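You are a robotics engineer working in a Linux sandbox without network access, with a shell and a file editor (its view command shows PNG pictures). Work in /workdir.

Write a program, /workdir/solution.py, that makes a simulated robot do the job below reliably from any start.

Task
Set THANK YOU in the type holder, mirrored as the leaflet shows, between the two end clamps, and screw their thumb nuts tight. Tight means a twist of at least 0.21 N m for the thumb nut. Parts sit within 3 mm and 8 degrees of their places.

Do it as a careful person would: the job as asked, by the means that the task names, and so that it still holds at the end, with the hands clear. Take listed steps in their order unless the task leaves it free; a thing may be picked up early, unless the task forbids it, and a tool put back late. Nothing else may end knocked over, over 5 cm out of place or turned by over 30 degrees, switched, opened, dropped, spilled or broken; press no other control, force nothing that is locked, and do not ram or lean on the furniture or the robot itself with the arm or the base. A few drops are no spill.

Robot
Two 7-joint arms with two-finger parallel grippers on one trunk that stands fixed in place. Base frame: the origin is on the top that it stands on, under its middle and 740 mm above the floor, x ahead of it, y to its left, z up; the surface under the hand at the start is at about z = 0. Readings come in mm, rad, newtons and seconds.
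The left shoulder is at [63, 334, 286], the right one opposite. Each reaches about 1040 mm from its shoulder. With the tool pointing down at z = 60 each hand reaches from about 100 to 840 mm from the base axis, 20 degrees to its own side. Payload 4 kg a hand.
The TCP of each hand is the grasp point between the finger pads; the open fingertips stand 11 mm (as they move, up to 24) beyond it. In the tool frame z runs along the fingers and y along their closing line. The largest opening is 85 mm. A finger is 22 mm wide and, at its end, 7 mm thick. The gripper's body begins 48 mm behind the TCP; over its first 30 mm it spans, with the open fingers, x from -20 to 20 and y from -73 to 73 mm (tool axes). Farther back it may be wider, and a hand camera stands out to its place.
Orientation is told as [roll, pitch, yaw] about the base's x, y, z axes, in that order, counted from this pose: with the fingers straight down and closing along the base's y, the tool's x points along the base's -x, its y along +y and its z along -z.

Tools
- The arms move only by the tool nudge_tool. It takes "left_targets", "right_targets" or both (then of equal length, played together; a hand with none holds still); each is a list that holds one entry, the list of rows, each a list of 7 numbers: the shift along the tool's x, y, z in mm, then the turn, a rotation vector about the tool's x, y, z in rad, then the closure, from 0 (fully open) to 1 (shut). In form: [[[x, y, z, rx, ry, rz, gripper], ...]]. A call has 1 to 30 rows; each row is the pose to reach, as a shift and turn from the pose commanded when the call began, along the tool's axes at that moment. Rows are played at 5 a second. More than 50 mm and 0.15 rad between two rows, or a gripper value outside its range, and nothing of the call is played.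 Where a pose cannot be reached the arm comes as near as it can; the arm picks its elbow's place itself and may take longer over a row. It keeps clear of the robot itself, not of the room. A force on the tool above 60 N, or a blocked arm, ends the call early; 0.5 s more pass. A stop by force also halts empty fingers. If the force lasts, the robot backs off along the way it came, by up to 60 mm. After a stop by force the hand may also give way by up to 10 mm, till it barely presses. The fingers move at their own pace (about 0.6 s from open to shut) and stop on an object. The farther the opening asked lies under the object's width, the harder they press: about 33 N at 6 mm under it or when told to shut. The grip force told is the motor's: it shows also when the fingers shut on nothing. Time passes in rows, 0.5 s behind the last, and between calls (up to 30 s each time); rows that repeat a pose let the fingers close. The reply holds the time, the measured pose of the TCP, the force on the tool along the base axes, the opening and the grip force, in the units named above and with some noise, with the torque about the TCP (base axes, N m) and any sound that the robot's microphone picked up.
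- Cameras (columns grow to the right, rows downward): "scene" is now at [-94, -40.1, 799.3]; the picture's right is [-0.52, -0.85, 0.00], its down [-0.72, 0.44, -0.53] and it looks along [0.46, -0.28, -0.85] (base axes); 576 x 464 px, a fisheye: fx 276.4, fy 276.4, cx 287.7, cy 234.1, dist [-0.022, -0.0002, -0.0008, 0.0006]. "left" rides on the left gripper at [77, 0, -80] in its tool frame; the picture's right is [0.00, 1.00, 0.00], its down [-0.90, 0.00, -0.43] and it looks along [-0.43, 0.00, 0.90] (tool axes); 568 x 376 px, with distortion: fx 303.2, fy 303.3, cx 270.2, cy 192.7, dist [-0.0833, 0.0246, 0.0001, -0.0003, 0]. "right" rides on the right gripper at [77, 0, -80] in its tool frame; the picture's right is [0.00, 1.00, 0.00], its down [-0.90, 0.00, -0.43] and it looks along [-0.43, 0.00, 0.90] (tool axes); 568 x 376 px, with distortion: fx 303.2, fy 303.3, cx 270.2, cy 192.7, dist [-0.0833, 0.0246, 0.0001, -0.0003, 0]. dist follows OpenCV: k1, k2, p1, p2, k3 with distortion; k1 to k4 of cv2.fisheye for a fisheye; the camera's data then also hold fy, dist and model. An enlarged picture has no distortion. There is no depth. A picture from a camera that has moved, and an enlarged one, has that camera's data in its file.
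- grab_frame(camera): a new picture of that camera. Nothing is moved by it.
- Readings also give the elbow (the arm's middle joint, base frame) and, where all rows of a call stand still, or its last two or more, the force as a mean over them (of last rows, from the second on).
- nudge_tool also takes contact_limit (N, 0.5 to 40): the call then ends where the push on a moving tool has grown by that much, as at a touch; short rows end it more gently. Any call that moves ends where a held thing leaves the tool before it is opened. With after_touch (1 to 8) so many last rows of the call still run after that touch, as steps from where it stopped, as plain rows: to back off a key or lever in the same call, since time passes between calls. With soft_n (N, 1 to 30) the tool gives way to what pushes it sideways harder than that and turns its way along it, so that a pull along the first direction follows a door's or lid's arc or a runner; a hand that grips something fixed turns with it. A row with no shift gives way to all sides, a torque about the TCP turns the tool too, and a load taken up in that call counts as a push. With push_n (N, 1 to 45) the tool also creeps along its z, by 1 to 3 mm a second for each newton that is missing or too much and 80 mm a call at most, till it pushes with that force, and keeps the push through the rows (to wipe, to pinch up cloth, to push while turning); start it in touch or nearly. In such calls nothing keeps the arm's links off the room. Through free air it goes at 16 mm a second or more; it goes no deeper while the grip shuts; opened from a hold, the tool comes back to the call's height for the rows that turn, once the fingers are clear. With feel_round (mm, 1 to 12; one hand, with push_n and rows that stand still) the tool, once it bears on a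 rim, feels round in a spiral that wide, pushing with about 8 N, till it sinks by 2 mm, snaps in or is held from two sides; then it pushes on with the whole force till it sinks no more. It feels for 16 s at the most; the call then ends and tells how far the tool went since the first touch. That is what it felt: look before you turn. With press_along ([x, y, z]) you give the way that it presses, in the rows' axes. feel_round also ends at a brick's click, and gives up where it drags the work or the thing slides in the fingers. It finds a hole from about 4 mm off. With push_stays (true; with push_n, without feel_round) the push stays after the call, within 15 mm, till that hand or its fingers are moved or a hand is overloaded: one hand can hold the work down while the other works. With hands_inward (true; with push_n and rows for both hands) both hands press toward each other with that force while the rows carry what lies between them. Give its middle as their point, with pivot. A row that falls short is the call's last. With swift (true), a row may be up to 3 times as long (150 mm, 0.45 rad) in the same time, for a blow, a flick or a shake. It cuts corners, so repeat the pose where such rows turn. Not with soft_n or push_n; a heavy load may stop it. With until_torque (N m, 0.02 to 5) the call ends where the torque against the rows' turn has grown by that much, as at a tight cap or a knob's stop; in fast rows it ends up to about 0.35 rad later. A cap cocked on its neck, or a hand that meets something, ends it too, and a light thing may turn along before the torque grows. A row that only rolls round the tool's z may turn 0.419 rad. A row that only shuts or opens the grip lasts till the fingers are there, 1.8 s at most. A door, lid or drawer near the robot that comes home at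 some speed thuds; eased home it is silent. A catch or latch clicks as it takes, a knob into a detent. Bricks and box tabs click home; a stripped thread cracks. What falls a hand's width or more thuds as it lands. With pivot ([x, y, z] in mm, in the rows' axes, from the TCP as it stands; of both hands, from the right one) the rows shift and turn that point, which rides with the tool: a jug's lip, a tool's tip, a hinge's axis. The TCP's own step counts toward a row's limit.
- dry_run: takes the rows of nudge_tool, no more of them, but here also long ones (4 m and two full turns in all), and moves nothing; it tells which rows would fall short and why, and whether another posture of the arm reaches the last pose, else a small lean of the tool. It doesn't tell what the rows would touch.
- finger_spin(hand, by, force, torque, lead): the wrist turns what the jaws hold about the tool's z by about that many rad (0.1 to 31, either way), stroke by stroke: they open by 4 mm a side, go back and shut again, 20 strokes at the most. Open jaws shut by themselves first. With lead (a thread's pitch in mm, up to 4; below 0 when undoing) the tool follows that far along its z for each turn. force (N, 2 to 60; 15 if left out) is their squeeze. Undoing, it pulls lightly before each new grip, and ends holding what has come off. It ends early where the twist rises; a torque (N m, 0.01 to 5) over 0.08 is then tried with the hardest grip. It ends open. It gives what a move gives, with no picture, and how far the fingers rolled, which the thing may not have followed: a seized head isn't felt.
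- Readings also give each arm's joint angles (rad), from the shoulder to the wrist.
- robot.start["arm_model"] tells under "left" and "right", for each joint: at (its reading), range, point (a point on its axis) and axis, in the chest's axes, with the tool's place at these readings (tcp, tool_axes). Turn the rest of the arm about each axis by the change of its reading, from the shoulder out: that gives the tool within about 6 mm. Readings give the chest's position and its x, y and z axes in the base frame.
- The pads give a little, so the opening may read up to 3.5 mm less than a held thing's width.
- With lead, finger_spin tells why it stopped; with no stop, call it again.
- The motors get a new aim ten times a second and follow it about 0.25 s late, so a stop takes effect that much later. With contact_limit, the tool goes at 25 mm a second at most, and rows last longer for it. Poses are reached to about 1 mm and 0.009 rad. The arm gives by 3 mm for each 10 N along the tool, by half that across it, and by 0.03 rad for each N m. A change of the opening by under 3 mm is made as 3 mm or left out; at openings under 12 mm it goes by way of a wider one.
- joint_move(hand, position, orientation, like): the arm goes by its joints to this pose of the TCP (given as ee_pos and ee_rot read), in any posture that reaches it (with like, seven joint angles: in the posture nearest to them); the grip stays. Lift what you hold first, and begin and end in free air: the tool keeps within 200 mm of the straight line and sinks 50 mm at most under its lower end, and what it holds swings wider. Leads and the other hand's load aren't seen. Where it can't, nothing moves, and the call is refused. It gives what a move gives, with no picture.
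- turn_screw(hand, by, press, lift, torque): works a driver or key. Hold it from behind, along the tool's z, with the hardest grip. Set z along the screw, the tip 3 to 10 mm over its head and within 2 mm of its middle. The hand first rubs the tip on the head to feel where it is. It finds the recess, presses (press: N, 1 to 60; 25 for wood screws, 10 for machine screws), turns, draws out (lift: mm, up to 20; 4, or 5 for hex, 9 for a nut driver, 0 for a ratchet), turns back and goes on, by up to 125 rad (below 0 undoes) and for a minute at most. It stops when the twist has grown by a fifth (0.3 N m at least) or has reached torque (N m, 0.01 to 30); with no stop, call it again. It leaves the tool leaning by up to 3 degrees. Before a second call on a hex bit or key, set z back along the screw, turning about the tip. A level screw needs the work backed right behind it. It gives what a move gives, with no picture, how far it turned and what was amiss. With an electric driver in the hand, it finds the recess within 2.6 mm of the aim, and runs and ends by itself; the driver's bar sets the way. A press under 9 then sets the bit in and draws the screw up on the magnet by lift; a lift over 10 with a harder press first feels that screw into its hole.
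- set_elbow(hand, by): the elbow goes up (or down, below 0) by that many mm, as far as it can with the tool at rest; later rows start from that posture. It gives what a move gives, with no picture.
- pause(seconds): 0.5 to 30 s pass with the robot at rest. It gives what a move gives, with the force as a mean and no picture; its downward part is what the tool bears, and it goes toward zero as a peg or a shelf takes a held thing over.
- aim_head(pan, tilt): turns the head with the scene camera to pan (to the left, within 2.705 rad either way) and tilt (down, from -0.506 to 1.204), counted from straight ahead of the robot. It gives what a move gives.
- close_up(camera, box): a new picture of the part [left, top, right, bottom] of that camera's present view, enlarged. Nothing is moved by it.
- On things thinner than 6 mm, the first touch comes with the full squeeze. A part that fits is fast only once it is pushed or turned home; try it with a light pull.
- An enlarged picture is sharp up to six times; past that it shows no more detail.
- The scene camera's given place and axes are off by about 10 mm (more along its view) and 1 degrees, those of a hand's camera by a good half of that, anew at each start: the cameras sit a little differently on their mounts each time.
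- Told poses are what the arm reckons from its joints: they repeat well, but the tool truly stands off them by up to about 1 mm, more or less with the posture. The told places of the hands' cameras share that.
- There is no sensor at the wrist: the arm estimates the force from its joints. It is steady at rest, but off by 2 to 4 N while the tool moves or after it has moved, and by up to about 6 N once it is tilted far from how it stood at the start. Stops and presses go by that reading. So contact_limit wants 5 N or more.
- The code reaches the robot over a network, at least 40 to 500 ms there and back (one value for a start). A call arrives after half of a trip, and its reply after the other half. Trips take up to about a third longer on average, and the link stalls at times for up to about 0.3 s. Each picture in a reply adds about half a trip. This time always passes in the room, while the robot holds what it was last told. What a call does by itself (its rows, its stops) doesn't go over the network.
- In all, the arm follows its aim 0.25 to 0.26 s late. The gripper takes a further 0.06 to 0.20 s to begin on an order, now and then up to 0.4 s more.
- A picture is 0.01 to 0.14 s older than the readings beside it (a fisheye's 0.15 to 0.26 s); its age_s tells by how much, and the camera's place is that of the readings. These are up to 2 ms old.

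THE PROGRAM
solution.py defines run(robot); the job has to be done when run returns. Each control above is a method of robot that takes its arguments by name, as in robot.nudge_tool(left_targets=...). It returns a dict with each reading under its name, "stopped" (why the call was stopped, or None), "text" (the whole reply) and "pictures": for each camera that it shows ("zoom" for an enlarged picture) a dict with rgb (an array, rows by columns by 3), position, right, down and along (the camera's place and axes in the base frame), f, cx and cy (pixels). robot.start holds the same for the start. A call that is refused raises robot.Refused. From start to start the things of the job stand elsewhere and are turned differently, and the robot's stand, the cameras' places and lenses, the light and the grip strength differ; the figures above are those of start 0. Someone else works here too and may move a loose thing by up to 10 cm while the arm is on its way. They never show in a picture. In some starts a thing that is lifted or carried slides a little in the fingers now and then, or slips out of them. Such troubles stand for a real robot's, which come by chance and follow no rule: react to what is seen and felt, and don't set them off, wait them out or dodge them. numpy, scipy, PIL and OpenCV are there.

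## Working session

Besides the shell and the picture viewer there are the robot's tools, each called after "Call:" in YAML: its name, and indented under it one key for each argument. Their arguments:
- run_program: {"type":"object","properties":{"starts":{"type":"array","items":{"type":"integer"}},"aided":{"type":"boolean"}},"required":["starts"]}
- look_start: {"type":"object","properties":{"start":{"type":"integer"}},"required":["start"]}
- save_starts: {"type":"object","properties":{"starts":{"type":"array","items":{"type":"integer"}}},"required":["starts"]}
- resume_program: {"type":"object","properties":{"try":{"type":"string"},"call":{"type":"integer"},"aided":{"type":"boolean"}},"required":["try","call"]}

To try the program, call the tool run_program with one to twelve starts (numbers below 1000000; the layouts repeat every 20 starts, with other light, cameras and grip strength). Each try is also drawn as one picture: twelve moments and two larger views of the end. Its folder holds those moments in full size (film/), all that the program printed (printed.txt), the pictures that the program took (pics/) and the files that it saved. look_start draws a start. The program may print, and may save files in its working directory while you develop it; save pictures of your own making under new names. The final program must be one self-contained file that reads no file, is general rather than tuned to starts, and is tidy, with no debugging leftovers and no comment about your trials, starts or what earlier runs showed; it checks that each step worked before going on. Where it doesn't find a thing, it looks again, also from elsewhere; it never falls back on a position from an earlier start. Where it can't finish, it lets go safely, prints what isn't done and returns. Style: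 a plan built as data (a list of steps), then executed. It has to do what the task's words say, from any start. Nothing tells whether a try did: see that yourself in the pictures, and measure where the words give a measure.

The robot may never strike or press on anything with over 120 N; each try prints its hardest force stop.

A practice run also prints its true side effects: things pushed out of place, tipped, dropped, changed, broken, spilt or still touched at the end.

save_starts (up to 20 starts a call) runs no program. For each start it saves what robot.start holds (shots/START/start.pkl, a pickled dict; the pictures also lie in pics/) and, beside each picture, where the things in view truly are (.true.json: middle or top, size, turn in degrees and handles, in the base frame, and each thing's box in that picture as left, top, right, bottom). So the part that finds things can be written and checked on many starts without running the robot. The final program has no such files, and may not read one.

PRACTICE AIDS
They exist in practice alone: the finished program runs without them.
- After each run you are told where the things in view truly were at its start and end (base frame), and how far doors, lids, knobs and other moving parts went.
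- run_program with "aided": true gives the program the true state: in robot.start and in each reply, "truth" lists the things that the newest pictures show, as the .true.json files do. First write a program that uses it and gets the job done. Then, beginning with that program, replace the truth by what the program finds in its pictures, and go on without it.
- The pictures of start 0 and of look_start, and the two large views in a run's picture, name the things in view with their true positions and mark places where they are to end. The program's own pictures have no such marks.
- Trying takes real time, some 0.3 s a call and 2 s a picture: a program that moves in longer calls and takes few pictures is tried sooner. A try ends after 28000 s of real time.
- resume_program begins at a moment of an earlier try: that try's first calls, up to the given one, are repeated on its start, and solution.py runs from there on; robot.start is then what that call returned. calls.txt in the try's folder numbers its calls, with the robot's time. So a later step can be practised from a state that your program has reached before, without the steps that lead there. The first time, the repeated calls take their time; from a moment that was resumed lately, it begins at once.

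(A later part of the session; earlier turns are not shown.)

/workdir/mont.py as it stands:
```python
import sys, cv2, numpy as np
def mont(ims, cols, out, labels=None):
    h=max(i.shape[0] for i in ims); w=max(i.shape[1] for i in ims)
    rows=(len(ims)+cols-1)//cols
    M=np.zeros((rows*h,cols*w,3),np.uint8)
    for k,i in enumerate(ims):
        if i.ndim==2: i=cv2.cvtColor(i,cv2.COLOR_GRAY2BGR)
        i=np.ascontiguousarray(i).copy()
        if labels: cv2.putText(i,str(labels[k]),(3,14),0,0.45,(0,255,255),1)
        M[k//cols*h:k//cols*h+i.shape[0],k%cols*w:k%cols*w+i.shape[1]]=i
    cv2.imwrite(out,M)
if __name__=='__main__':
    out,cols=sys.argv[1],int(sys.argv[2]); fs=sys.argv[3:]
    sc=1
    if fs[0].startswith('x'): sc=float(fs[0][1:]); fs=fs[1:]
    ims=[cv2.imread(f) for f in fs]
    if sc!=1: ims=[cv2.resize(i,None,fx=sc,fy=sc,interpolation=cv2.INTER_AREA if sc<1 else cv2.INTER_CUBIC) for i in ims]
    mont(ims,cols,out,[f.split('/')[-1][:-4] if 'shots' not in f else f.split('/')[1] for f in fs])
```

```bash
cd /workdir; cat src/e_job.py
```

```text
# ---------------------------------------------------------------------------------- the work

# The hand's x, z and yaw in the holder's frame for the views by which its camera is calibrated.
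CALIBRATION_VIEWS = [(-50, 220, 0), (-100, 110, 0), (100, 110, 0), (100, 110, pi), (-100, 110, pi), (50, 220, pi)]
UPRIGHT_SHARE = 0.82  # fewer of a nut's edges agree with a close view if it lies upside down
ATTEMPTS = 20


class Job:
    def __init__(self, robot):
        self.robot = robot
        self.arms = [Arm(robot, name) for name in ("left", "right")]
        self.room = Room(self.arms)
        self.scene_mount = np.eye(4)
        self.hold = None

    # Getting about

    def other(self, arm):
        return self.arms[arm is self.arms[0]]

    def follow(self, arm, path):
        """Plays a path.  The elbow drifts aside as the hand turns, and is raised again when need be."""
        raised = False
        while len(path):
            easy = self.room.easy(arm, arm.joints, path[:ROWS], SPARE / 3, self.other(arm).solids(), elbow_free=True)
            stretch = path[:len(easy) if easy.all() else np.argmin(easy)]
            passable = len(stretch) and arm.would_pass(stretch)
            if passable:
                hindrance = arm.play(stretch)
                if hindrance:
                    raise Setback(f"the {arm.name} arm was stopped on its way: {hindrance}")
                path = path[len(stretch):]
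            elif raised:
                self.room.barred.append((arm, path[-1]))
                raise Setback(f"the {arm.name} arm cannot go the way that was planned")
            raised = not (passable and easy.all()) or arm.swivel(arm.joints) > min(0.4, arm.joints[5] / 2)
            if raised:
                arm.raise_elbow()

    def balls(self, arm):
        """Balls that fill the hand and what it holds."""
        if self.hold and self.hold.arm is arm:
            return self.hold.balls()
        return hand_balls(round(arm.opening))

    def travel(self, arm, pose):
        """Takes an arm to a pose.  It first draws back if the other arm cannot get out of its way."""
        for _ in range(2):
            path = self.room.way_on(arm, pose, self.balls(arm))
            if path is None:
                break
            sweep = [arm.follow(arm.posture(arm.pose), path)[1], place_balls([*path, above(pose, 30)], self.balls(arm))]
            if self.make_room(self.other(arm), np.vstack([part.reshape(-1, 4) for part in sweep])):
                return self.follow(arm, path)
            self.rest(arm, sorted(self.room.rests(arm), key=lambda rest: -norm(rest[:2] - self.other(arm).pose[:2])))
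        self.room.barred.append((arm, pose))
        raise Setback(f"the {arm.name} arm has no clear way")

    def make_room(self, arm, sweep):
        """Takes an arm out of the way of the other.  Returns whether that worked."""
        gap = clearance(sweep, arm.solids())
        if gap < 50:
            gaps = [(min(clearance(sweep, arm.solids(pose)), 70), pose) for pose in self.room.rests(arm)]
            self.rest(arm, [pose for wider, pose in sorted(gaps, key=lambda pair: -pair[0]) if wider > max(gap, 0) + 10])
        return clearance(sweep, arm.solids()) > 5

    def rest(self, arm, poses):
        for pose in itertools.islice(poses, 4):
            path = self.room.way(arm, arm.pose, pose, self.balls(arm), self.other(arm).solids())
            if path is not None:
                way_back = [*path[-2::-1], arm.pose, *arm.way_back]
                self.follow(arm, path)
                arm.way_back = way_back
                return

    def unfold(self):
        """Brings an arm that is bent backward into the plain posture."""
        for arm in self.arms:
            if arm.joints[[1, 5]].min() < 0:
                arm.move(np.r_[arm.pose[:2], max(arm.pose[2], HIGH), arm.pose[3:]])
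                arm.unfold(next((pose for pose in self.room.rests(arm) if pose[2] >= HIGH), arm.pose))

    def views_of(self, point, heights):
        """Views of a point by the hands' cameras, each from another side."""
        tried = []
        while True:
            choices = ((arm, pose) for arm, pose in self.room.outlooks(point, heights)
                       if all(abs(wrap(pose[3] - yaw)) > 1 for yaw in tried))
            arm, pose = next(choices, (None, None))
            if arm is None:
                return
            tried.append(pose[3])
            with suppress(Setback):
                self.travel(arm, pose)
                yield arm, arm.look()

    # Finding things

    def scene(self):
        return View(self.robot.grab_frame(camera="scene")["pictures"]["scene"], self.scene_mount)

    def scene_tiles(self, scene):
        """Enlarged pictures that cover the table."""
        tiles, size = [], scene.rgb.shape[1::-1]
        for x, y in itertools.product((-380, 0, 380), (-160, 160)):
            corners = scene.pixels(apply(self.room.holder, grid([x - 230, x + 230], [y - 200, y + 200]))).reshape(-1, 2)
            low, high = np.clip([corners.min(0), corners.max(0)], 0, size)
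            if (high - low).min() > 20:
                with suppress(self.robot.Refused):
                    reply = self.robot.close_up(camera="scene", box=[*map(int, low), *map(int, high)])
                    tiles.append(reply["pictures"]["zoom"])
        return tiles

    def spot_holder(self):
        """A view of the scene that shows the holder, and the holder's frame in it."""
        scene = View(self.robot.start["pictures"]["scene"], self.scene_mount)
        for pan in (0, -0.6, 0.6, None):
            holder = find_holder(scene)
            if holder is not None:
                return scene, holder
            if pan is not None:
                self.robot.aim_head(pan=pan, tilt=1.0)
                scene = self.scene()
        raise Setback("the type holder is not to be seen")

    def overlook_holder(self):
        """The holder's frame as a hand's camera sees it from high up."""
        for _, view in self.views_of(self.room.holder[:3, 3], [HIGH]):
            guess = find_holder(view)
            if guess is None or travel(pose_of(inv(guess) @ self.room.holder), np.zeros(5)) > 0.4:
                guess = self.room.holder
            _, share, traced = fit_holder(view, guess)
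            if share > 0.5:
                return calibrate([view], [traced], guess, HAND_MOUNT, FREE_ON_TABLE)[1]
        raise Setback("the hands' cameras do not find the type holder")

    def calibrate_hand(self, arm):
        """Finds the mount of the hand's camera and the holder's frame.  Returns the pictures taken."""
        room, views, traces = self.room, [], []
        for x, z, yaw in CALIBRATION_VIEWS:
            polar = arm.polar(arm.unwound(room.holder @ frame(x, 0, z, yaw)))
            choices = [arm.poses(polar + (0, out, up, turn, 0)) for out, up, turn in sorted(
                itertools.product((0, 40, -40, 80, -80, -120, -160), (0, 50), (0, 0.5, -0.5)),
                key=lambda change: norm(np.multiply(change, (1, 1, 100))))]
            pose = next((pose for pose in choices if room.allows(arm, [pose], hand_balls(FULL_OPENING), 20)), None)
            if pose is not None:
                with suppress(Setback):
                    self.travel(arm, pose)
                    view = arm.look()
                    _, share, traced = fit_holder(view, room.holder)
                    if share > 0.25:
                        views.append(view)
                        traces.append(traced)
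        if len(views) >= 3:
            mount, holder, _ = calibrate(views, traces, room.holder, HAND_MOUNT, FREE_ON_TABLE)
            views = [View(view.picture, mount) for view in views]
            traces = [trace(view, HOLDER_EDGES, holder, 2) for view in views]
            mount, holder, error = calibrate(views, traces, holder, HAND_MOUNT, FREE_ON_TABLE)
            if error < 0.5:
                arm.mount, arm.holder = mount, holder
                return [view.picture for view in views]
        print(f"The {arm.name} hand's camera could not be calibrated, so that hand is left out.")
        return []

    def survey(self):
        room = self.room
        for arm in self.arms:
            if arm.pose[2] < HIGH:
                arm.move(above(arm.pose, HIGH))
        scene, room.holder = self.spot_holder()
        traced = fit(scene, HOLDER_EDGES, room.holder, HOLDER_FIT[0], (15, 8, 6))[2]
        tiles = self.scene_tiles(scene)
        room.furnish([scene])

        def align(holder):
            room.holder = holder
            self.scene_mount = calibrate([scene], [traced], holder, SCENE_MOUNT, np.full(6, 1e-4))[0]
            room.furnish([View(scene.picture, self.scene_mount)])

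        self.unfold()
        align(self.overlook_holder())
        pictures = {}
        for arm in sorted(self.arms, key=lambda arm: apart(arm.hand, room.holder)):
            pictures[arm] = self.calibrate_hand(arm)
            if pictures[arm]:
                align(arm.holder)
        room.arms = [arm for arm in self.arms if pictures[arm]]
        for tile in tiles:
            room.notice(View(tile, self.scene_mount), room.holder)
        for arm in room.arms:
            for picture in pictures[arm][::5]:
                room.notice(View(picture, arm.mount), arm.holder)

    def screens(self):
        """What the arms and the part in hand hide."""
        return [solid for thing in self.arms + ([self.hold.held] if self.hold else []) for solid in thing.solids()]

    def take_in(self, view, base):
        self.room.notice(view, base, self.screens())

    def examine(self, kind, point, in_doubt=False):
        """Looks from all sides at what may be a part of that kind, and takes it into the list if it is.

        Unless in doubt, it is taken to stand upright if the figure on its top shows at one place from two sides.
        """
        room, views, sightings, material = self.room, [], [], SHAPES[kind].material
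        for count, (arm, view) in zip(range(4), self.views_of(point, [150, 220, HIGH])):
            self.take_in(view, arm.holder)
            here = [part for part in room.parts(kind) if norm(part.middle - point) < 35]
            if not in_doubt and any(part.is_at(other.place) for part in here for other in sightings):
                return
            sightings += here
            room.loose = [part for part in room.loose if part not in here]
            near = [blob for blob in blobs(view, arm.holder, material, room.known) if norm(blob - point) < 60]
            if near:
                views.append(view)
                point = min(near, key=lambda blob: norm(blob - point))
            elif count and not views:
                return
        if len(views) > 1:
            part, filled = locate(views, kind, point, room.known, arm.holder[2, 3])
            if filled > 0.35:
                room.loose.append(part)

    def search_views(self):
        """Lists of views and their bases: where a part was lost, from the head, and all over the table."""
        room = self.room
        cells = apply(room.holder, TABLE_CELLS)

        def by_hand(point):
            return [(view, arm.holder) for arm, view in itertools.islice(self.views_of(point, [220, HIGH]), 1)]

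        if room.lost_at is not None:
            yield by_hand(room.lost_at)
        yield [(View(tile, self.scene_mount), room.holder) for tile in self.scene_tiles(self.scene())]
        for anew in (False, True):
            room.unseen |= anew
            while room.unseen.any():
                crowds = (norm(cells[:, None] - cells[room.unseen], axis=-1) < 160).sum(1)
                index = np.argmax(crowds * room.unseen)
                room.unseen[index] = False
                yield by_hand(cells[index])

    def search(self, kind, count):
        """Looks round till so many parts of a kind are known.  If it has looked everywhere, one will do."""
        room, examined = self.room, []
        for views in self.search_views():
            for view, base in views:
                self.take_in(view, base)
            for point in [point for pair in views for point in room.suspects(*pair, kind, self.screens())]:
                if len(room.parts(kind)) < count and all(norm(point - other) > 30 for other in examined):
                    examined.append(point)
                    self.examine(kind, point)
            if len(room.parts(kind)) >= count:
                room.lost_at = None
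                return
        if not room.parts(kind):
            raise Impasse(f"a {kind} is not to be found")

    # Handling parts

    def inspect(self, hold):
        """Looks at the part under the hand.  Returns whether it is still about there, and can be taken so."""
        room, arm, old = self.room, hold.arm, hold.part
        view, part = arm.look(), old
        if not (old.stray and agreement(view, old) > 0.3):
            room.loose.remove(old)
            self.take_in(view, arm.holder)
            part = min(room.parts(old.kind), key=lambda part: apart(part.place, old.place), default=None)
            if old.stray or part is None or apart(part.place, old.place) > 20:
                room.barred.append((arm, arm.pose))
                room.lose(old.place)
                self.examine(old.kind, old.middle)
                return False
        elif not old.is_plain:
            return True
        place, share, _ = fit(view, part.shape.edges, part.place, *STANDING_FIT)
        if part.kind == "nut" and share < UPRIGHT_SHARE:
            room.loose.remove(part)
            room.loose.append(stray(part.kind, part.place @ frame(z=2 * DISC, pitch=pi), arm.holder[2, 3]))
            return False
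        x, y, _, yaw, _ = pose_of(place if share > 0.5 else part.place)
        old_yaw = pose_of(old.place)[3]
        turn = wrap(yaw - old_yaw, 2 * pi / part.shape.symmetry)
        part.place, hold.part = frame(x, y, part.place[2, 3], old_yaw + turn), part
        return abs(turn) < 0.3 and room.fits(hold, part.place, room.neighbours(part.place, part))

    def pick_up(self, hold):
        room, arm, pose = self.room, hold.arm, hold.pose(hold.part.place)
        room.loose.remove(hold.part)
        if arm.feel(above(pose, pose[2] + 25), pose):
            arm.set_opening(0)
        if abs(arm.width - hold.width) > 2.5:
            arm.set_opening(hold.width + PLAY)
            room.barred.append((arm, above(pose)))
            room.lose(hold.part.place)
            raise Setback(f"the fingers did not get hold of the {hold.part.kind}")
        self.hold = hold
        arm.go(pose + (0, 0, 25, 0, 0), above(pose))

    def check_hold(self):
        """Measures how the part sits in the fingers.  Returns the view."""
        hold, arm = self.hold, self.hold.arm
        if abs(arm.width - hold.width) > 2.5:
            raise Setback(f"the {hold.part.kind} has slipped")
        view = arm.look()
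        place, share, _ = fit(view, hold.part.shape.edges, hold.held.place, *HELD_FIT, pose_of(hold.grip)[3])
        if share < 0.5:
            raise Setback(f"the {hold.part.kind} does not sit in the fingers as it should")
        hold.grip = inv(place) @ arm.hand
        return view

    def check_stand(self, level):
        """Measures the hold more closely, now that the part is known to stand at that level."""
        hold, arm = self.hold, self.hold.arm
        view, place = arm.look(), hold.held.place
        ray = apply(place, (0, 0, hold.part.shape.height)) - view.eye
        guess = frame(*place[:3, 3] + ray * (level - place[2, 3]) / ray[2], pose_of(place)[3])
        place, share, _ = fit(view, hold.part.shape.edges, guess, *STANDING_FIT)
        if share > 0.5:
            hold.grip = inv(place) @ arm.hand

    def lower(self, goal, *offsets):
        """Takes the part slowly through offsets (x, z) from its goal.  Returns how high above that it ends."""
        hold, arm = self.hold, self.hold.arm
        if offsets:
            arm.feel(*(hold.pose(arm.holder @ frame(x, 0, z) @ inv(arm.holder) @ goal) for x, z in offsets))
        return hold.held.place[2, 3] - goal[2, 3]

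    def let_go(self):
        hold, self.hold = self.hold, None
        hold.arm.set_opening(hold.width + PLAY)

    def lift(self, arm):
        if arm.pose[2] < CARRY - 3:
            arm.go(above(arm.pose))

    def lay_down(self, spot):
        """Lays the part on the table, if the spot is free."""
        hold = self.hold
        self.take_in(hold.arm.look(), hold.arm.holder)
        if not self.room.is_free(spot, 62):
            raise Setback("the spot on the table is taken")
        self.lower(spot, (0, 25), (0, -1))
        self.let_go()
        self.room.loose.append(Part(hold.part.kind, spot, stray=spot[2, 2] < 0.9))
        self.lift(hold.arm)

    # The three actions; each begins with the part held over its goal

    def hang(self, step, goal, depth=2.5):
        """Puts the part's hole over the stud and lowers it till it is less than depth above its goal."""
        arm, on_stud = self.hold.arm, STUD_TOP - step.place[2]
        for _ in range(3):
            self.check_hold()
            height = self.lower(goal, (0, on_stud + 5), (0, depth - 3.5))
            if height > depth:
                sag = max(0, height - on_stud)  # if it touches early, it hangs so much lower in the fingers
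                arm.stay(2, push_n=10, feel_round=3)
                height = self.lower(goal) - sag
            if height < depth:
                return self.let_go()
            self.lift(arm)
        raise Setback(f"the {step.kind} does not go over the stud")

    def set(self, step, goal):
        """Lowers the block a little to the right of its place, and slides it against its neighbour."""
        hold, arm = self.hold, self.hold.arm
        lead, over_rails = min(3, COLUMNS[-1] - 0.8 - step.place[0]), RAIL_TOP - PLATE_TOP + 3
        for aside in (3, 3, 3, 14, 26):
            self.check_hold()
            if (inv(arm.holder) @ goal @ hold.grip)[0, 3] < step.place[0] - 3.5:
                raise Setback(f"the {step.kind} block has slid so far that the fingers would catch its neighbour")
            height = self.lower(goal, (aside, 35), (aside, over_rails), (lead, over_rails), (lead, -2.5))
            if height < 5:
                self.check_stand(PLATE_TOP)
                self.lower(goal, (0, 0.5))
                if apart(hold.held.place, goal) > 1.2:
                    self.lower(goal, (0, 1.5))
                return self.let_go()
            if height < over_rails + 2:
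                self.check_stand(RAIL_TOP)
            self.lift(arm)
        raise Setback(f"the {step.kind} block does not go down between the rails")

    def screw(self, step, goal):
        """Starts the nut on its stud and turns it tight."""
        arm, home = self.hold.arm, self.hold.pose(goal)
        self.hang(step, goal, depth=10)
        self.tighten(step, arm, home)

    def tighten(self, step, arm, home):
        """Turns a nut down to where the hand has the pose home.  The fingers creep up it, and are set anew."""
        for force, torque in SPINS:
            if arm.spin(force, torque):
                return
            arm.stay()
            arm.feel(home + (0, 0, 1, 0, 0))
        print(f"Not sure: the twist was not reached at the step to {step}.")

    def take_over(self, step, hold, goal):
        """Turns a nut tight that has caught on its stud and been left there."""
        arm, home = hold.arm, hold.pose(goal)
        self.travel(arm, above(home))
        self.room.loose.remove(hold.part)
        arm.feel(home + (0, 0, 7, 0, 0))
        self.tighten(step, arm, home)
        self.verify(arm, step)

    def sighting(self, view, kind, goal):
        """The part that a picture shows at that goal, or None."""
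        place, share, _ = fit(view, SHAPES[kind].edges, goal, *STANDING_FIT)
        part, least_share = Part(kind, place), 0.62 if SHAPES[kind].material == "wood" else 0.5
        return part if share > least_share and part.is_at(goal) else None

    def closer_views(self, steps):
        """Views from up to three sides of each step's place, for as long as its part has not been seen there."""
        for step in steps:
            views = self.views_of(apply(self.room.holder, step.place[:3]), [CARRY + 30, 220])
            for _ in range(3):
                if step not in self.room.placed:
                    yield from itertools.islice(views, 1)

    def confirm(self, steps, first_views):
        """Looks till the parts of the steps have been seen in their places.  The others count as lost."""
        room = self.room
        for step in steps:
            room.placed.pop(step, None)
        for arm, view in itertools.chain(first_views, self.closer_views(steps)):
            for step in steps:
                part = step not in room.placed and self.sighting(view, step.kind, arm.holder @ frame(*step.place))
                if part:
                    room.placed[step] = part
        for step in steps:
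            if step not in room.placed:
                room.lose(room.holder @ frame(*step.place))
                raise (Impasse if step.action == "screw" else Setback)(f"the {step.kind} does not sit in its place")

    def verify(self, arm, step):
        self.lift(arm)
        self.confirm([step], [(arm, arm.look())])

    # The plan

    def attempt(self, step):
        """Puts a part in place, or does what must come first: finds it, or lays it where it is handier."""
        room = self.room
        needed = sum(other.kind == step.kind and other not in room.placed for other in PLAN)
        if len(room.parts(step.kind)) < needed:
            self.search(step.kind, needed)
        plan = room.plan(step)
        if plan is None:
            room.relax()
            self.examine(step.kind, room.parts(step.kind)[0].middle, in_doubt=room.dead_ends > 1)
            raise Setback(f"there is no way to take the {step.kind}")
        hold, goal, final = plan
        arm = hold.arm
        arm.opening = hold.width + PLAY
        if final and step.action == "screw" and apart(hold.part.place, goal) < 5:
            return self.take_over(step, hold, goal)
        self.travel(arm, above(hold.pose(hold.part.place)))
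        if self.inspect(hold):
            self.pick_up(hold)
            self.travel(arm, above(hold.pose(goal)))
            if final:
                getattr(self, step.action)(step, goal)
                self.verify(arm, step)
            else:
                self.lay_down(goal)
                room.spent += [] if hold.rights else [goal]

    def recover(self):
        """Gets the hands empty and up."""
        hold = self.hold
        if hold and hold.arm.width < 6:
            self.room.lose(hold.arm.hand)
            self.let_go()
        for arm in self.arms:
            self.lift(arm)
        self.unfold()
        if self.hold:
            spots = sorted(self.room.spots(hold), key=lambda spot: travel(hold.arm.pose, hold.pose(spot)))
            for spot in itertools.islice((spot for spot in spots if self.room.fits(hold, spot)), 1):
                self.travel(hold.arm, above(hold.pose(spot)))
                self.lay_down(spot)

    def carry_out(self, step):
        self.room.spent, self.room.dead_ends = [], 0
        for _ in range(ATTEMPTS):
            try:
                self.recover()
                if not self.hold:
                    self.attempt(step)
            except (Setback, self.robot.Refused) as setback:
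                print(f"Setback: {setback}.")
            if step in self.room.placed:
                print(f"Done: {step}.")
                return
        raise Impasse(f"all attempts to {step} have failed")

    def execute(self, plan):
        """Carries out the steps, looks the work over, and does again what has come undone."""
        on_top = [step for step in plan if step.action != "hang"]  # the clamps end up hidden under the nuts
        for _ in range(3):
            for step in plan:
                if step not in self.room.placed:
                    self.carry_out(step)
            try:
                return self.confirm(on_top, itertools.islice(self.views_of(self.room.holder[:3, 3], [150, 220]), 1))
            except Setback as setback:
                print(f"Setback: {setback}.")

    def finish(self):
        for _ in range(3):
            with suppress(Setback):
                self.recover()
        for arm in self.room.arms:
            if arm.pose[2] < HIGH - 50:
                with suppress(Setback):
                    self.rest(arm, (pose for pose in self.room.rests(arm) if pose[2] >= HIGH))


def run(robot):
    job = Job(robot)
    try:
        job.survey()
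        job.execute(PLAN)
    except (Setback, Impasse, robot.Refused) as reason:
        print(f"Giving up: {reason}.")
    if job.room.holder is not None:
        job.finish()
    for step in PLAN:
        if step not in job.room.placed:
            print(f"Not done: {step}.")
```

```bash
cd /workdir; ls runs/032_start206/ runs/032_start206/pics | head -100 | tr '\n' ' '; cat pv.py; python pv.py 3 032_start206:303,313,316,319,322,326
```

```text
runs/032_start206/: calls.txt film film.png log.txt pics pics.pkl printed.txt solution.py  runs/032_start206/pics: 000_left.json 000_left.png 000_right.json 000_right.png 000_scene.json 000_scene.png 003_zoom.json 003_zoom.png 004_zoom.json 004_zoom.png 005_zoom.json 005_zoom.png 006_zoom.json 006_zoom.png 007_zoom.json 007_zoom.png 008_zoom.json 008_zoom.png 012_left.json 012_left.png 016_left.json 016_left.png 019_left.json 019_left.png 028_left.json 028_left.png 035_left.json 035_left.png 039_left.json 039_left.png 042_left.json 042_left.png 049_right.json 049_right.png 053_right.json 053_right.png 057_right.json 057_right.png 063_right.json 063_right.png 066_right.json 066_right.png 070_right.json 070_right.png 074_right.json 074_right.png 080_right.json 080_right.png 093_right.json 093_right.png 098_left.json 098_left.png 105_left.json 105_left.png 112_left.json 112_left.png 122_left.json 122_left.png 126_left.json 126_left.png 130_left.json 130_left.png 141_left.json 141_left.png 148_left.json 148_left.png 153_left.json 153_left.png 156_left.json 156_left.png 163_left.json 163_left.png 165_left.json 165_left.png 169_left.json 169_left.png 172_left.json 172_left.png 176_left.json 176_left.png 179_left.json 179_left.png 182_left.json 182_left.png 186_left.json 186_left.png 190_right.json 190_right.png 193_left.json """pv.py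 COLS RUN:n,n,n RUN:n ... -> tmp/m.png"""
import sys,pickle; sys.path.insert(0,'/workdir')
import numpy as np, cv2
from mont import mont
ims=[];lab=[]
for a in sys.argv[2:]:
    run,ns=a.split(':'); P=pickle.load(open(f'/workdir/runs/{run}/pics.pkl','rb')); P=P[0] if isinstance(P,tuple) else P
    for n in ns.split(','):
        p=min(P,key=lambda p:abs(p[0]-int(n))); im=p[1]['rgb'][...,::-1]
        if im.shape[1]>600: im=cv2.resize(im,None,fx=568/im.shape[1],fy=568/im.shape[1],interpolation=cv2.INTER_AREA)
        ims.append(im[:376]); lab.append(f'{run} {p[0]}')
mont(ims,int(sys.argv[1]),'/workdir/tmp/m.png',lab)
```

```bash
cd /workdir; cat src/b_vision.py
```

```text
# ---------------------------------------------------------------------------------- seeing

# How far a guess may be off along and about its axes, and how far from it edges are sought, pass by pass.
HOLDER_FIT = ([15, 15, 8, 0.02, 0.02, 0.03], (15, 5, 2))
STANDING_FIT = ([3, 3, 0.1, 0.002, 0.002, 0.1], (3, 1.5, 1.2))
HELD_FIT = ([2, 2, 1, 0.01, 0.05, 0.02], (3, 1.5, 1.2))


class View:
    """A picture with its camera; the mount takes the told frame of the camera to the true one."""

    def __init__(self, picture, mount):
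        axes = np.array([picture[name] for name in ("right", "down", "along")], float).T
        self.told = rigid(picture["position"], Rotation.from_matrix(axes).as_matrix())
        self.camera = self.told @ mount
        self.picture = picture
        self.rgb = np.asarray(picture["rgb"], np.float32)

    @property
    def eye(self):
        return self.camera[:3, 3]

    @cached_property
    def tints(self):
        """The log of each pixel's colour against that of the brown table round about."""
        coarse = self.rgb[::8, ::8].copy()
        brownness = log_ratio(coarse, 0, 2)
        brown = brownness >= min(0.2, brownness.max())
        coarse[~brown] = np.median(coarse[brown], axis=0)
        table = cv2.resize(cv2.medianBlur(coarse.astype(np.uint8), 25), self.rgb.shape[1::-1])
        return np.log((self.rgb + 8) / (table + np.float32(8)))

    def pixels(self, points):
        lens, local = self.picture, apply(inv(self.camera), points)
        across = np.maximum(norm(local[..., :2], axis=-1), 1e-9)
        angle = np.arctan2(across, local[..., 2])
        if lens.get("model") == "fisheye":
            radius = angle * np.polyval([*lens["dist"][3::-1], 1], angle ** 2)
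        else:
            radius = np.tan(np.minimum(angle, 1.2))
            if "dist" in lens:
                radius = radius * np.polyval([*lens["dist"][1::-1], 1], radius ** 2)
        focal = np.array([lens["f"], lens.get("fy", lens["f"])])
        return local[..., :2] * (radius / across)[..., None] * focal + [lens["cx"], lens["cy"]]

    def sample(self, picture, points, outside):
        pixels = self.pixels(points).astype(np.float32)
        return cv2.remap(picture, pixels, None, cv2.INTER_LINEAR, borderValue=(outside,) * 3)

    def colours(self, points):
        """The colours at a 2-D array of points; nan outside the picture."""
        return self.sample(self.rgb, points, np.nan)

    def footprint(self, base):
        """The least and greatest x and y, in the frame base, of the table that is in the picture."""
        points = grid(np.arange(-700, 701, 20), np.arange(-400, 401, 20), 15)
        inside = points[np.isfinite(self.colours(apply(base, points))[..., 0])][:, :2]
        return (inside.min(0) - 20, inside.max(0) + 20) if len(inside) else (np.zeros(2), np.zeros(2))


def seen_height(view, edges, place):
    """The height at which each edge point shows in the outline: its foot where it faces the camera."""
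    facing = ((apply(inv(place), view.eye)[:2] - edges[:, :2]) * edges[:, 2:4]).sum(1) > 0
    return np.where(facing, edges[:, 5], edges[:, 4])


def trace(view, edges, place, reach):
    """Looks across each edge point for its step in colour.

    Returns rows of x, y, normal and height of the point, and the ray to the step in the camera's frame.
    """
    xy, normal, weights, height = edges[:, :2], edges[:, 2:4], edges[:, 6:], seen_height(view, edges, place)
    points, across = np.c_[xy, np.nan_to_num(height)], np.c_[normal, np.zeros(len(xy))]
    offsets = np.linspace(-1.3, 1.3, 41) * reach
    spacing = offsets[1] - offsets[0]
    pixel = norm(view.eye - place[:3, 3]) / view.picture["f"]
    blur = max(spacing, 0.6 * pixel)
    profiles = view.colours(apply(place, points[:, None] + offsets[:, None] * across[:, None]))
    slopes = -gaussian_filter1d(profiles, blur / spacing, axis=1, order=1, mode="nearest") * blur / spacing
    steps = np.where(weights.any(1, keepdims=True), (slopes * weights[:, None]).sum(-1), norm(slopes, axis=-1))
    steps = np.nan_to_num(steps)
    peaks = (steps[:, 1:-1] > steps[:, :-2]) & (steps[:, 1:-1] >= steps[:, 2:])
    best = 1 + (peaks * steps[:, 1:-1] * np.exp(-(offsets[1:-1] / reach) ** 2)).argmax(1)
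    before, peak, after = (steps[np.arange(len(best)), best + k] for k in (-1, 0, 1))
    found = (peak > 2) & (peak > before) & (peak >= after) & np.isfinite(height)
    shift = offsets[best] + spacing * (after - before) / np.maximum(2 * (2 * peak - before - after), 1e-6)
    rays = apply(inv(view.camera) @ place, points + shift[:, None] * across)
    return np.c_[xy, normal, height, rays][found]


def misfit(traced, camera, place):
    """How far outside its edge each traced ray meets the thing."""
    local = inv(place) @ camera
    eye, rays = local[:3, 3], traced[:, 5:] @ local[:3, :3].T
    hits = eye[:2] + rays[:, :2] * ((traced[:, 4] - eye[2]) / rays[:, 2])[:, None]
    return ((hits - traced[:, :2]) * traced[:, 2:4]).sum(1)


def solve(misfits, start, spread, noise):
    """Robust least squares for values that lie about spread from zero, and a swelling of the outline."""
    spread = np.r_[spread, 0.3]

    def residuals(scaled):
        values = scaled * spread
        errors = (misfits(values[:-1]) - values[-1]) / noise
        return np.r_[np.sign(errors) * np.sqrt(np.log1p(errors ** 2)), scaled]

    return least_squares(residuals, np.r_[start, 0] / spread, method="lm", max_nfev=400).x[:-1] * spread[:-1]


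def fit(view, edges, guess, spread, reaches, turn=0.0):
    """Lays the edges on the picture.  Returns their frame, the share that agrees, and the traced rows.

    The spread tells how far the guess may be off, along and about its axes turned by turn.
    """
    centre = frame(z=np.nanmean(edges[:, 4]), yaw=turn)
    pixel = norm(view.eye - guess[:3, 3]) / view.picture["f"]

    def place(values):
        return guess @ centre @ twist(values) @ inv(centre)

    values = np.zeros(6)
    for reach in reaches:
        traced = trace(view, edges, place(values), reach)
        values = solve(lambda v: misfit(traced, view.camera, place(v)), values, spread, reach / 4)
    agree = np.abs(misfit(traced, view.camera, place(values))) < max(0.5, 0.8 * pixel)
    return place(values), agree.sum() / np.isfinite(seen_height(view, edges, place(values))).sum(), traced


def log_ratio(rgb, above, below):
    return np.log((rgb[..., above] + 8) / (rgb[..., below] + 8))


def glare(rgb):
    return np.clip((rgb[..., 0] - 215) / 30, 0, 1.3)


def brassiness(rgb):
    """Brass is a deep yellow, unless it mirrors a lamp."""
    return np.minimum(log_ratio(rgb, 1, 2) + glare(rgb), 1.4)


def evidence(view, material, known=()):
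    """A picture that is 1 where a material shows, -1 where it does not, and 0 where that tells nothing."""
    red, green, blue = np.moveaxis(view.tints, -1, 0)
    yellow = green - blue
    if material == "wood":
        level = np.minimum(yellow + np.clip(green / 2 - 0.09, -0.14, 0.14), 0.6 - yellow) / 0.06
    elif material == "brass":
        level = np.maximum((yellow - 0.6) / 0.15, np.minimum(glare(view.rgb) - 1, 0))
    else:
        level = (blue - red - 0.7) / 0.2
    picture = np.clip(level, -1, 1).astype(np.float32)
    for part in known:
        if part.shape.material == material:
            cv2.fillConvexPoly(picture, cv2.convexHull(view.pixels(part.corners(1.5)).astype(np.int32)), 0)
    return picture


def cover(view, picture, skin, places):
    """For each frame, the evidence summed over what shows of the skin, and the solid angle of that."""
    turns = places[:, :3, :3].transpose(0, 2, 1)
    points = skin[:, :3] @ turns + places[:, None, :3, 3]
    rays = view.eye - points
    angles = np.maximum(0, (skin[:, 3:] @ turns * rays).sum(-1)) / norm(rays, axis=-1) ** 3
    return (angles * view.sample(picture, points, 0)).sum(1), angles.sum(1)


def agreement(view, part):
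    """From 1 where all of the part's outline is filled with its material, to -1 where none is."""
    found, whole = cover(view, evidence(view, part.shape.material), part.shape.skin, part.place[None])
    return found[0] / whole[0]


def blobs(view, base, material, known):
    """Points over the table at which the material shows outside the known parts, the plainest first."""
    points = apply(base, grid(np.arange(-660, 661, 3), np.arange(-370, 371, 3), 14))
    shows = np.maximum(view.sample(evidence(view, material, known), points, 0), 0)
    share = cv2.blur(shows, (7, 7)) - 1.5 * cv2.blur(shows, (35, 35))
    peaks = (share > 0.3) & (share == cv2.dilate(share, np.ones((5, 5))))
    return points[peaks][np.argsort(-share[peaks])]


def fill(views, pictures, shape, point, level, sides, tilting):
    """The frame near a point in which a shape covers the most evidence, with that sum and its share.

    Trial frames on the given sides of the shape climb by random steps; the poorer ones drop out.
    """
    dice = np.random.default_rng(0)
    skin = dice.permutation(shape.skin - (0, 0, shape.height / 2, 0, 0, 0))
    places = np.array([frame(*point, yaw) @ rigid((0, 0, 0), side) for side in sides for yaw in (0, pi / 6, pi / 3)])
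    for count, brood, spots, sizes in ((72, 5, 300, (10, 3)), (24, 8, 500, (4, 1)), (6, 16, len(skin), (2, 0.3))):
        places = np.resize(places, (count, 4, 4))
        for size in np.geomspace(*sizes, 20):
            steps = dice.normal(0, size, (count * brood, 6)) * dice.integers(0, 2, (count * brood, 6))
            steps[::brood] = 0
            turns = Rotation.from_rotvec(steps[:, 3:] * (tilting, tilting, 1) / 25).as_matrix()
            trials = np.repeat(places, brood, axis=0)
            trials[:, :3, :3] = turns @ trials[:, :3, :3]
            trials[:, :3, 3] += steps[:, :3]
            trials[:, 2, 3] = np.maximum(trials[:, 2, 3], level - (trials[:, 2, :3] @ skin[:, :3].T).min(1))
            found, whole = np.sum([cover(*pair, skin[:spots], trials) for pair in zip(views, pictures)], axis=0)
            best = np.arange(count) * brood + found.reshape(count, brood).argmax(1)
            best = best[np.argsort(-found[best])]
            places = trials[best]
    return places[0] @ frame(z=-shape.height / 2), found[best[0]], found[best[0]] / whole[best[0]]


def locate(views, kind, point, known, level):
    """The part near a point that best fills the outlines in several views, and the share that it fills.

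    It counts as lying flat unless it plainly leans.  If so, one of the lines for gripping it is levelled.
    A flat nut is taken to be upright, as only a close view tells which way up it is.
    """
    shape = SHAPES[kind]
    pictures = [evidence(view, shape.material, known) for view in views]
    all_sides = Rotation.create_group("O").as_matrix()
    sides, least = ([np.eye(3)], 0.65) if kind == "nut" else (all_sides, 0.95)
    flat = fill(views, pictures, shape, point, level, sides, tilting=False)
    leaning = fill(views, pictures, shape, point, level, all_sides, tilting=True)
    place, _, share = flat if flat[1] > least * leaning[1] else leaning
    if kind == "clamp" and place[2, 2] < 0:  # both its sides are alike
        place = place @ twist((0, 0, shape.height, pi, 0, 0))
    line = min((line for line, _, _ in shape.grasps), key=lambda line: abs((place @ line)[2, 1]))
    return stray(kind, frame(*pose_of(place @ line)) @ inv(line), level), share


# For each family: its mark in a picture, the least contrast and likeness, the template's cell and half size.
FAMILIES = {
    "letter": (lambda rgb: -np.log(rgb[..., 1:].max(-1) + 20), 0.25, 0.8, 1.5, 13),
    "heart": (lambda rgb: log_ratio(rgb, 0, 1) - np.abs(log_ratio(rgb, 1, 2)) / 2, 0.3, 0.85, 1.5, 13),
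    "clamp": (lambda rgb: np.minimum(log_ratio(rgb, 2, 0), 0.5), 0.3, 0.65, 3.0, 21),
    "nut": (brassiness, 0.4, 0.65, 1.5, 13),
}


@cache
def templates(family):
    """The kinds and yaws of a family's templates, with their figures and the cells that count."""
    cell, half = FAMILIES[family][3:]
    size, fine = 2 * half + 1, 8

    def draw(polygons, yaw):
        canvas = np.zeros((size * fine, size * fine), np.float32)
        turned = [np.array(p) @ frame(yaw=yaw)[:2, :2].T * fine / cell + (size * fine - 1) / 2 for p in polygons]
        cv2.fillPoly(canvas, [np.round(p).astype(np.int32) for p in turned], 1)
        return cv2.GaussianBlur(cv2.resize(canvas, (size, size), interpolation=cv2.INTER_AREA), (0, 0), 0.6)

    labels, figures, supports = [], [], []
    for kind, shape in SHAPES.items():
        if shape.family == family:
            for yaw in np.arange(0, 2 * pi / shape.symmetry - 0.01, pi / 20):
                figure = draw(shape.polygons, yaw)
                if family in ("letter", "heart"):
                    support = draw([both_sides([(10.5, -14.5), (10.5, 14.5)])], yaw) > 0.5
                else:
                    support = cv2.dilate(figure, cv2.getStructuringElement(cv2.MORPH_ELLIPSE, (7, 7))) > 0.5
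                    support &= draw([arc(0, 0, 6, 0, 360, 13)], 0) < 0.5
                labels.append((kind, yaw))
                figures.append(figure.ravel())
                supports.append(support.ravel() / support.sum())
    return labels, np.array(figures, np.float32).T, np.array(supports, np.float32).T


def match(view, base, family):
    """The parts of a family that stand on the plane of the frame base, as (likeness, part), best first."""
    mark, least_contrast, least_likeness, cell, half = FAMILIES[family]
    labels, figures, supports = templates(family)
    height, size = SHAPES[labels[0][0]].height, 2 * half + 1
    low, high = view.footprint(base)
    if (high - low).min() < cell * size:
        return []
    points = grid(np.arange(low[0], high[0], cell / 2), np.arange(low[1], high[1], cell / 2), height)
    marks = mark(cv2.GaussianBlur(view.colours(apply(base, points)), (0, 0), 1))[::2, ::2]
    seen = np.isfinite(marks)
    marks = np.where(seen, marks - np.median(marks[seen]), 0).astype(np.float32)
    disc = cv2.getStructuringElement(cv2.MORPH_ELLIPSE, (half | 1, half | 1))
    standing_out = cv2.blur(marks - cv2.erode(marks, np.ones((size, size))), (half, half))
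    likely = (standing_out > least_contrast / 2) & cv2.erode(seen.astype(np.uint8), disc).astype(bool)
    if family == "letter":
        likely &= cv2.dilate(marks, disc) - cv2.erode(marks, disc) > least_contrast
    windows = np.lib.stride_tricks.sliding_window_view(np.pad(marks, half), (size, size))
    centred = figures - (figures * supports).sum(0)
    variance = (centred ** 2 * supports).sum(0)
    hits, cells = [], np.argwhere(likely)
    for chunk in np.array_split(cells, len(cells) // 4000 + 1):
        patches = windows[chunk[:, 0], chunk[:, 1]].reshape(len(chunk), size * size)
        contrast = patches @ (centred * supports) / variance
        scatter = np.maximum(patches ** 2 @ supports - (patches @ supports) ** 2, 1e-6)
        likeness = contrast * np.sqrt(variance / scatter) * (contrast > least_contrast)
        hits += [(row.max(), row.argmax(), *points[2 * i, 2 * j, :2])
                 for row, (i, j) in zip(likeness, chunk) if row.max() > least_likeness]
    found = []
    for likeness, index, x, y in sorted(hits, reverse=True):
        if all(np.hypot(x - u, y - v) > cell * half for _, _, u, v in found):
            found.append((likeness, index, x, y))
    parts = [(likeness, Part(labels[index][0], base @ frame(x, y, 0, labels[index][1])))
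             for likeness, index, x, y in found]
    return [(likeness, part) for likeness, part in parts if is_borne_out(view, part)]


def is_borne_out(view, part):
    """Whether a part is wholly in the picture and shows its material.  A nut may glare and show only its edges."""
    if not np.isfinite(view.colours(part.corners()[None])).all():
        return False
    return agreement(view, part) > 0 or part.kind == "nut" and fit(view, part.shape.edges, part.place, *STANDING_FIT)[1] > 0.75


def find_holder(view):
    """The holder's frame, roughly: a red rail of the right length with the grey plate beside it."""
    points = grid(np.arange(-100, 800, 2.0), np.arange(-700, 700, 2.0), RAIL_TOP - 3)
    red = np.nan_to_num(log_ratio(view.colours(points), 0, 1)) > 0.7
    count, labels = cv2.connectedComponents(red.astype(np.uint8))
    for label in range(1, count):
        spots = points[labels == label][:, :2]
        if len(spots) > 100:
            variances, axes = np.linalg.eigh(np.cov(spots.T))
            width, length = np.sqrt(12 * variances)
            if width < 30 and 125 < length < 185:
                for sign in (1, -1):
                    holder = frame(*spots.mean(0), 0, np.arctan2(*(sign * axes[::-1, 1]))) @ frame(y=50)
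                    plate = view.colours(apply(holder, grid(np.arange(-70, 71, 5), np.arange(-30, 41, 5), 15)))
                    if np.median(np.abs(log_ratio(plate, 0, 2))) < 0.25:
                        return holder
    return None


def best_outline(view, base, mark, outside, inside, xs, ys, yaws):
    """The frame in which mark is highest at the points inside against the points outside."""
    shifts = grid(xs, ys).reshape(-1, 1, 3)
    scores = []
    for yaw in yaws:
        inner, outer = (mark(view.colours(apply(base, shifts + apply(frame(yaw=yaw), points))))
                        for points in (inside, outside))
        scores.append(np.nan_to_num(inner - outer).mean(1))
    turn, shift = np.unravel_index(np.argmax(scores), np.shape(scores))
    return base @ frame(*shifts[shift, 0], yaws[turn]), np.max(scores)


def table_likeness(view, holder):
    """A function that is near 1 for the colours of the table round the holder, and near 0 for others."""
    around = view.colours(apply(holder, grid(np.arange(-300, 301, 5), np.arange(-200, 81, 5))))
    table = np.nanmedian(log_ratio(around, 0, 2))
    return lambda rgb: np.exp(-((log_ratio(rgb, 0, 2) - table) / (0.35 * table)) ** 2)


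def find_leaflet(view, holder):
    """The frame at the middle of the foot of the leaflet's front sheet, and how well it stands out."""
    table = table_likeness(view, holder)

    def border(inset):
        up = np.arange(10, 100, 6.0)
        sides = [np.c_[np.full(len(up), s * (210 - inset)), up / 2, up * 0.87] for s in (1, -1)]
        return np.vstack([grid(np.arange(-200, 201, 10), [inset / 2], inset * 0.87)[0], *sides])

    return best_outline(view, holder, lambda rgb: 1 - table(rgb), border(-7), border(7),
                        np.arange(-260, 261, 5), np.arange(70, 300, 4), np.radians(np.arange(-12, 13, 1.5)))


def find_wall(view, holder):
    """A frame on the table's far edge, with y toward the wall, and how well that edge stands out."""
    xs = np.arange(-650, 651, 10)
    return best_outline(view, holder, table_likeness(view, holder), grid(xs, [10])[0], grid(xs, [-10])[0],
                        [0], np.arange(280, 600, 4), np.radians(np.arange(-6, 7)))


# How far a camera may be off its told frame, and the holder off a first estimate.
HAND_MOUNT, SCENE_MOUNT = [8, 8, 8, 0.015, 0.015, 0.015], [10, 10, 15, 0.02, 0.02, 0.02]
FREE_ON_TABLE = [30, 30, 0.05, 0.001, 0.001, 0.05]


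def fit_holder(view, guess):
    """The best of the holder's fits round a guess, since a camera may be off by more than one fit reaches."""
    shifts = grid(*[np.arange(-36, 37, 18)] * 2).reshape(-1, 3)
    return max((fit(view, HOLDER_EDGES, guess @ frame(*shift), *HOLDER_FIT) for shift in shifts),
               key=lambda found: found[1])


def calibrate(views, traces, holder, mount_spread, holder_spread):
    """The camera's mount and the holder's frame that agree best with the holder's traced edges."""
    def misfits(values):
        mount, place = twist(values[:6]), holder @ twist(values[6:])
        return np.concatenate([misfit(traced, view.told @ mount, place) / norm(view.eye - holder[:3, 3]) * 200
                               for view, traced in zip(views, traces)])

    values = np.zeros(12)
    for noise in (10, 2, 0.4):
        values = solve(misfits, values, np.r_[mount_spread, holder_spread], noise)
    return twist(values[:6]), holder @ twist(values[6:]), np.median(np.abs(misfits(values)))
```

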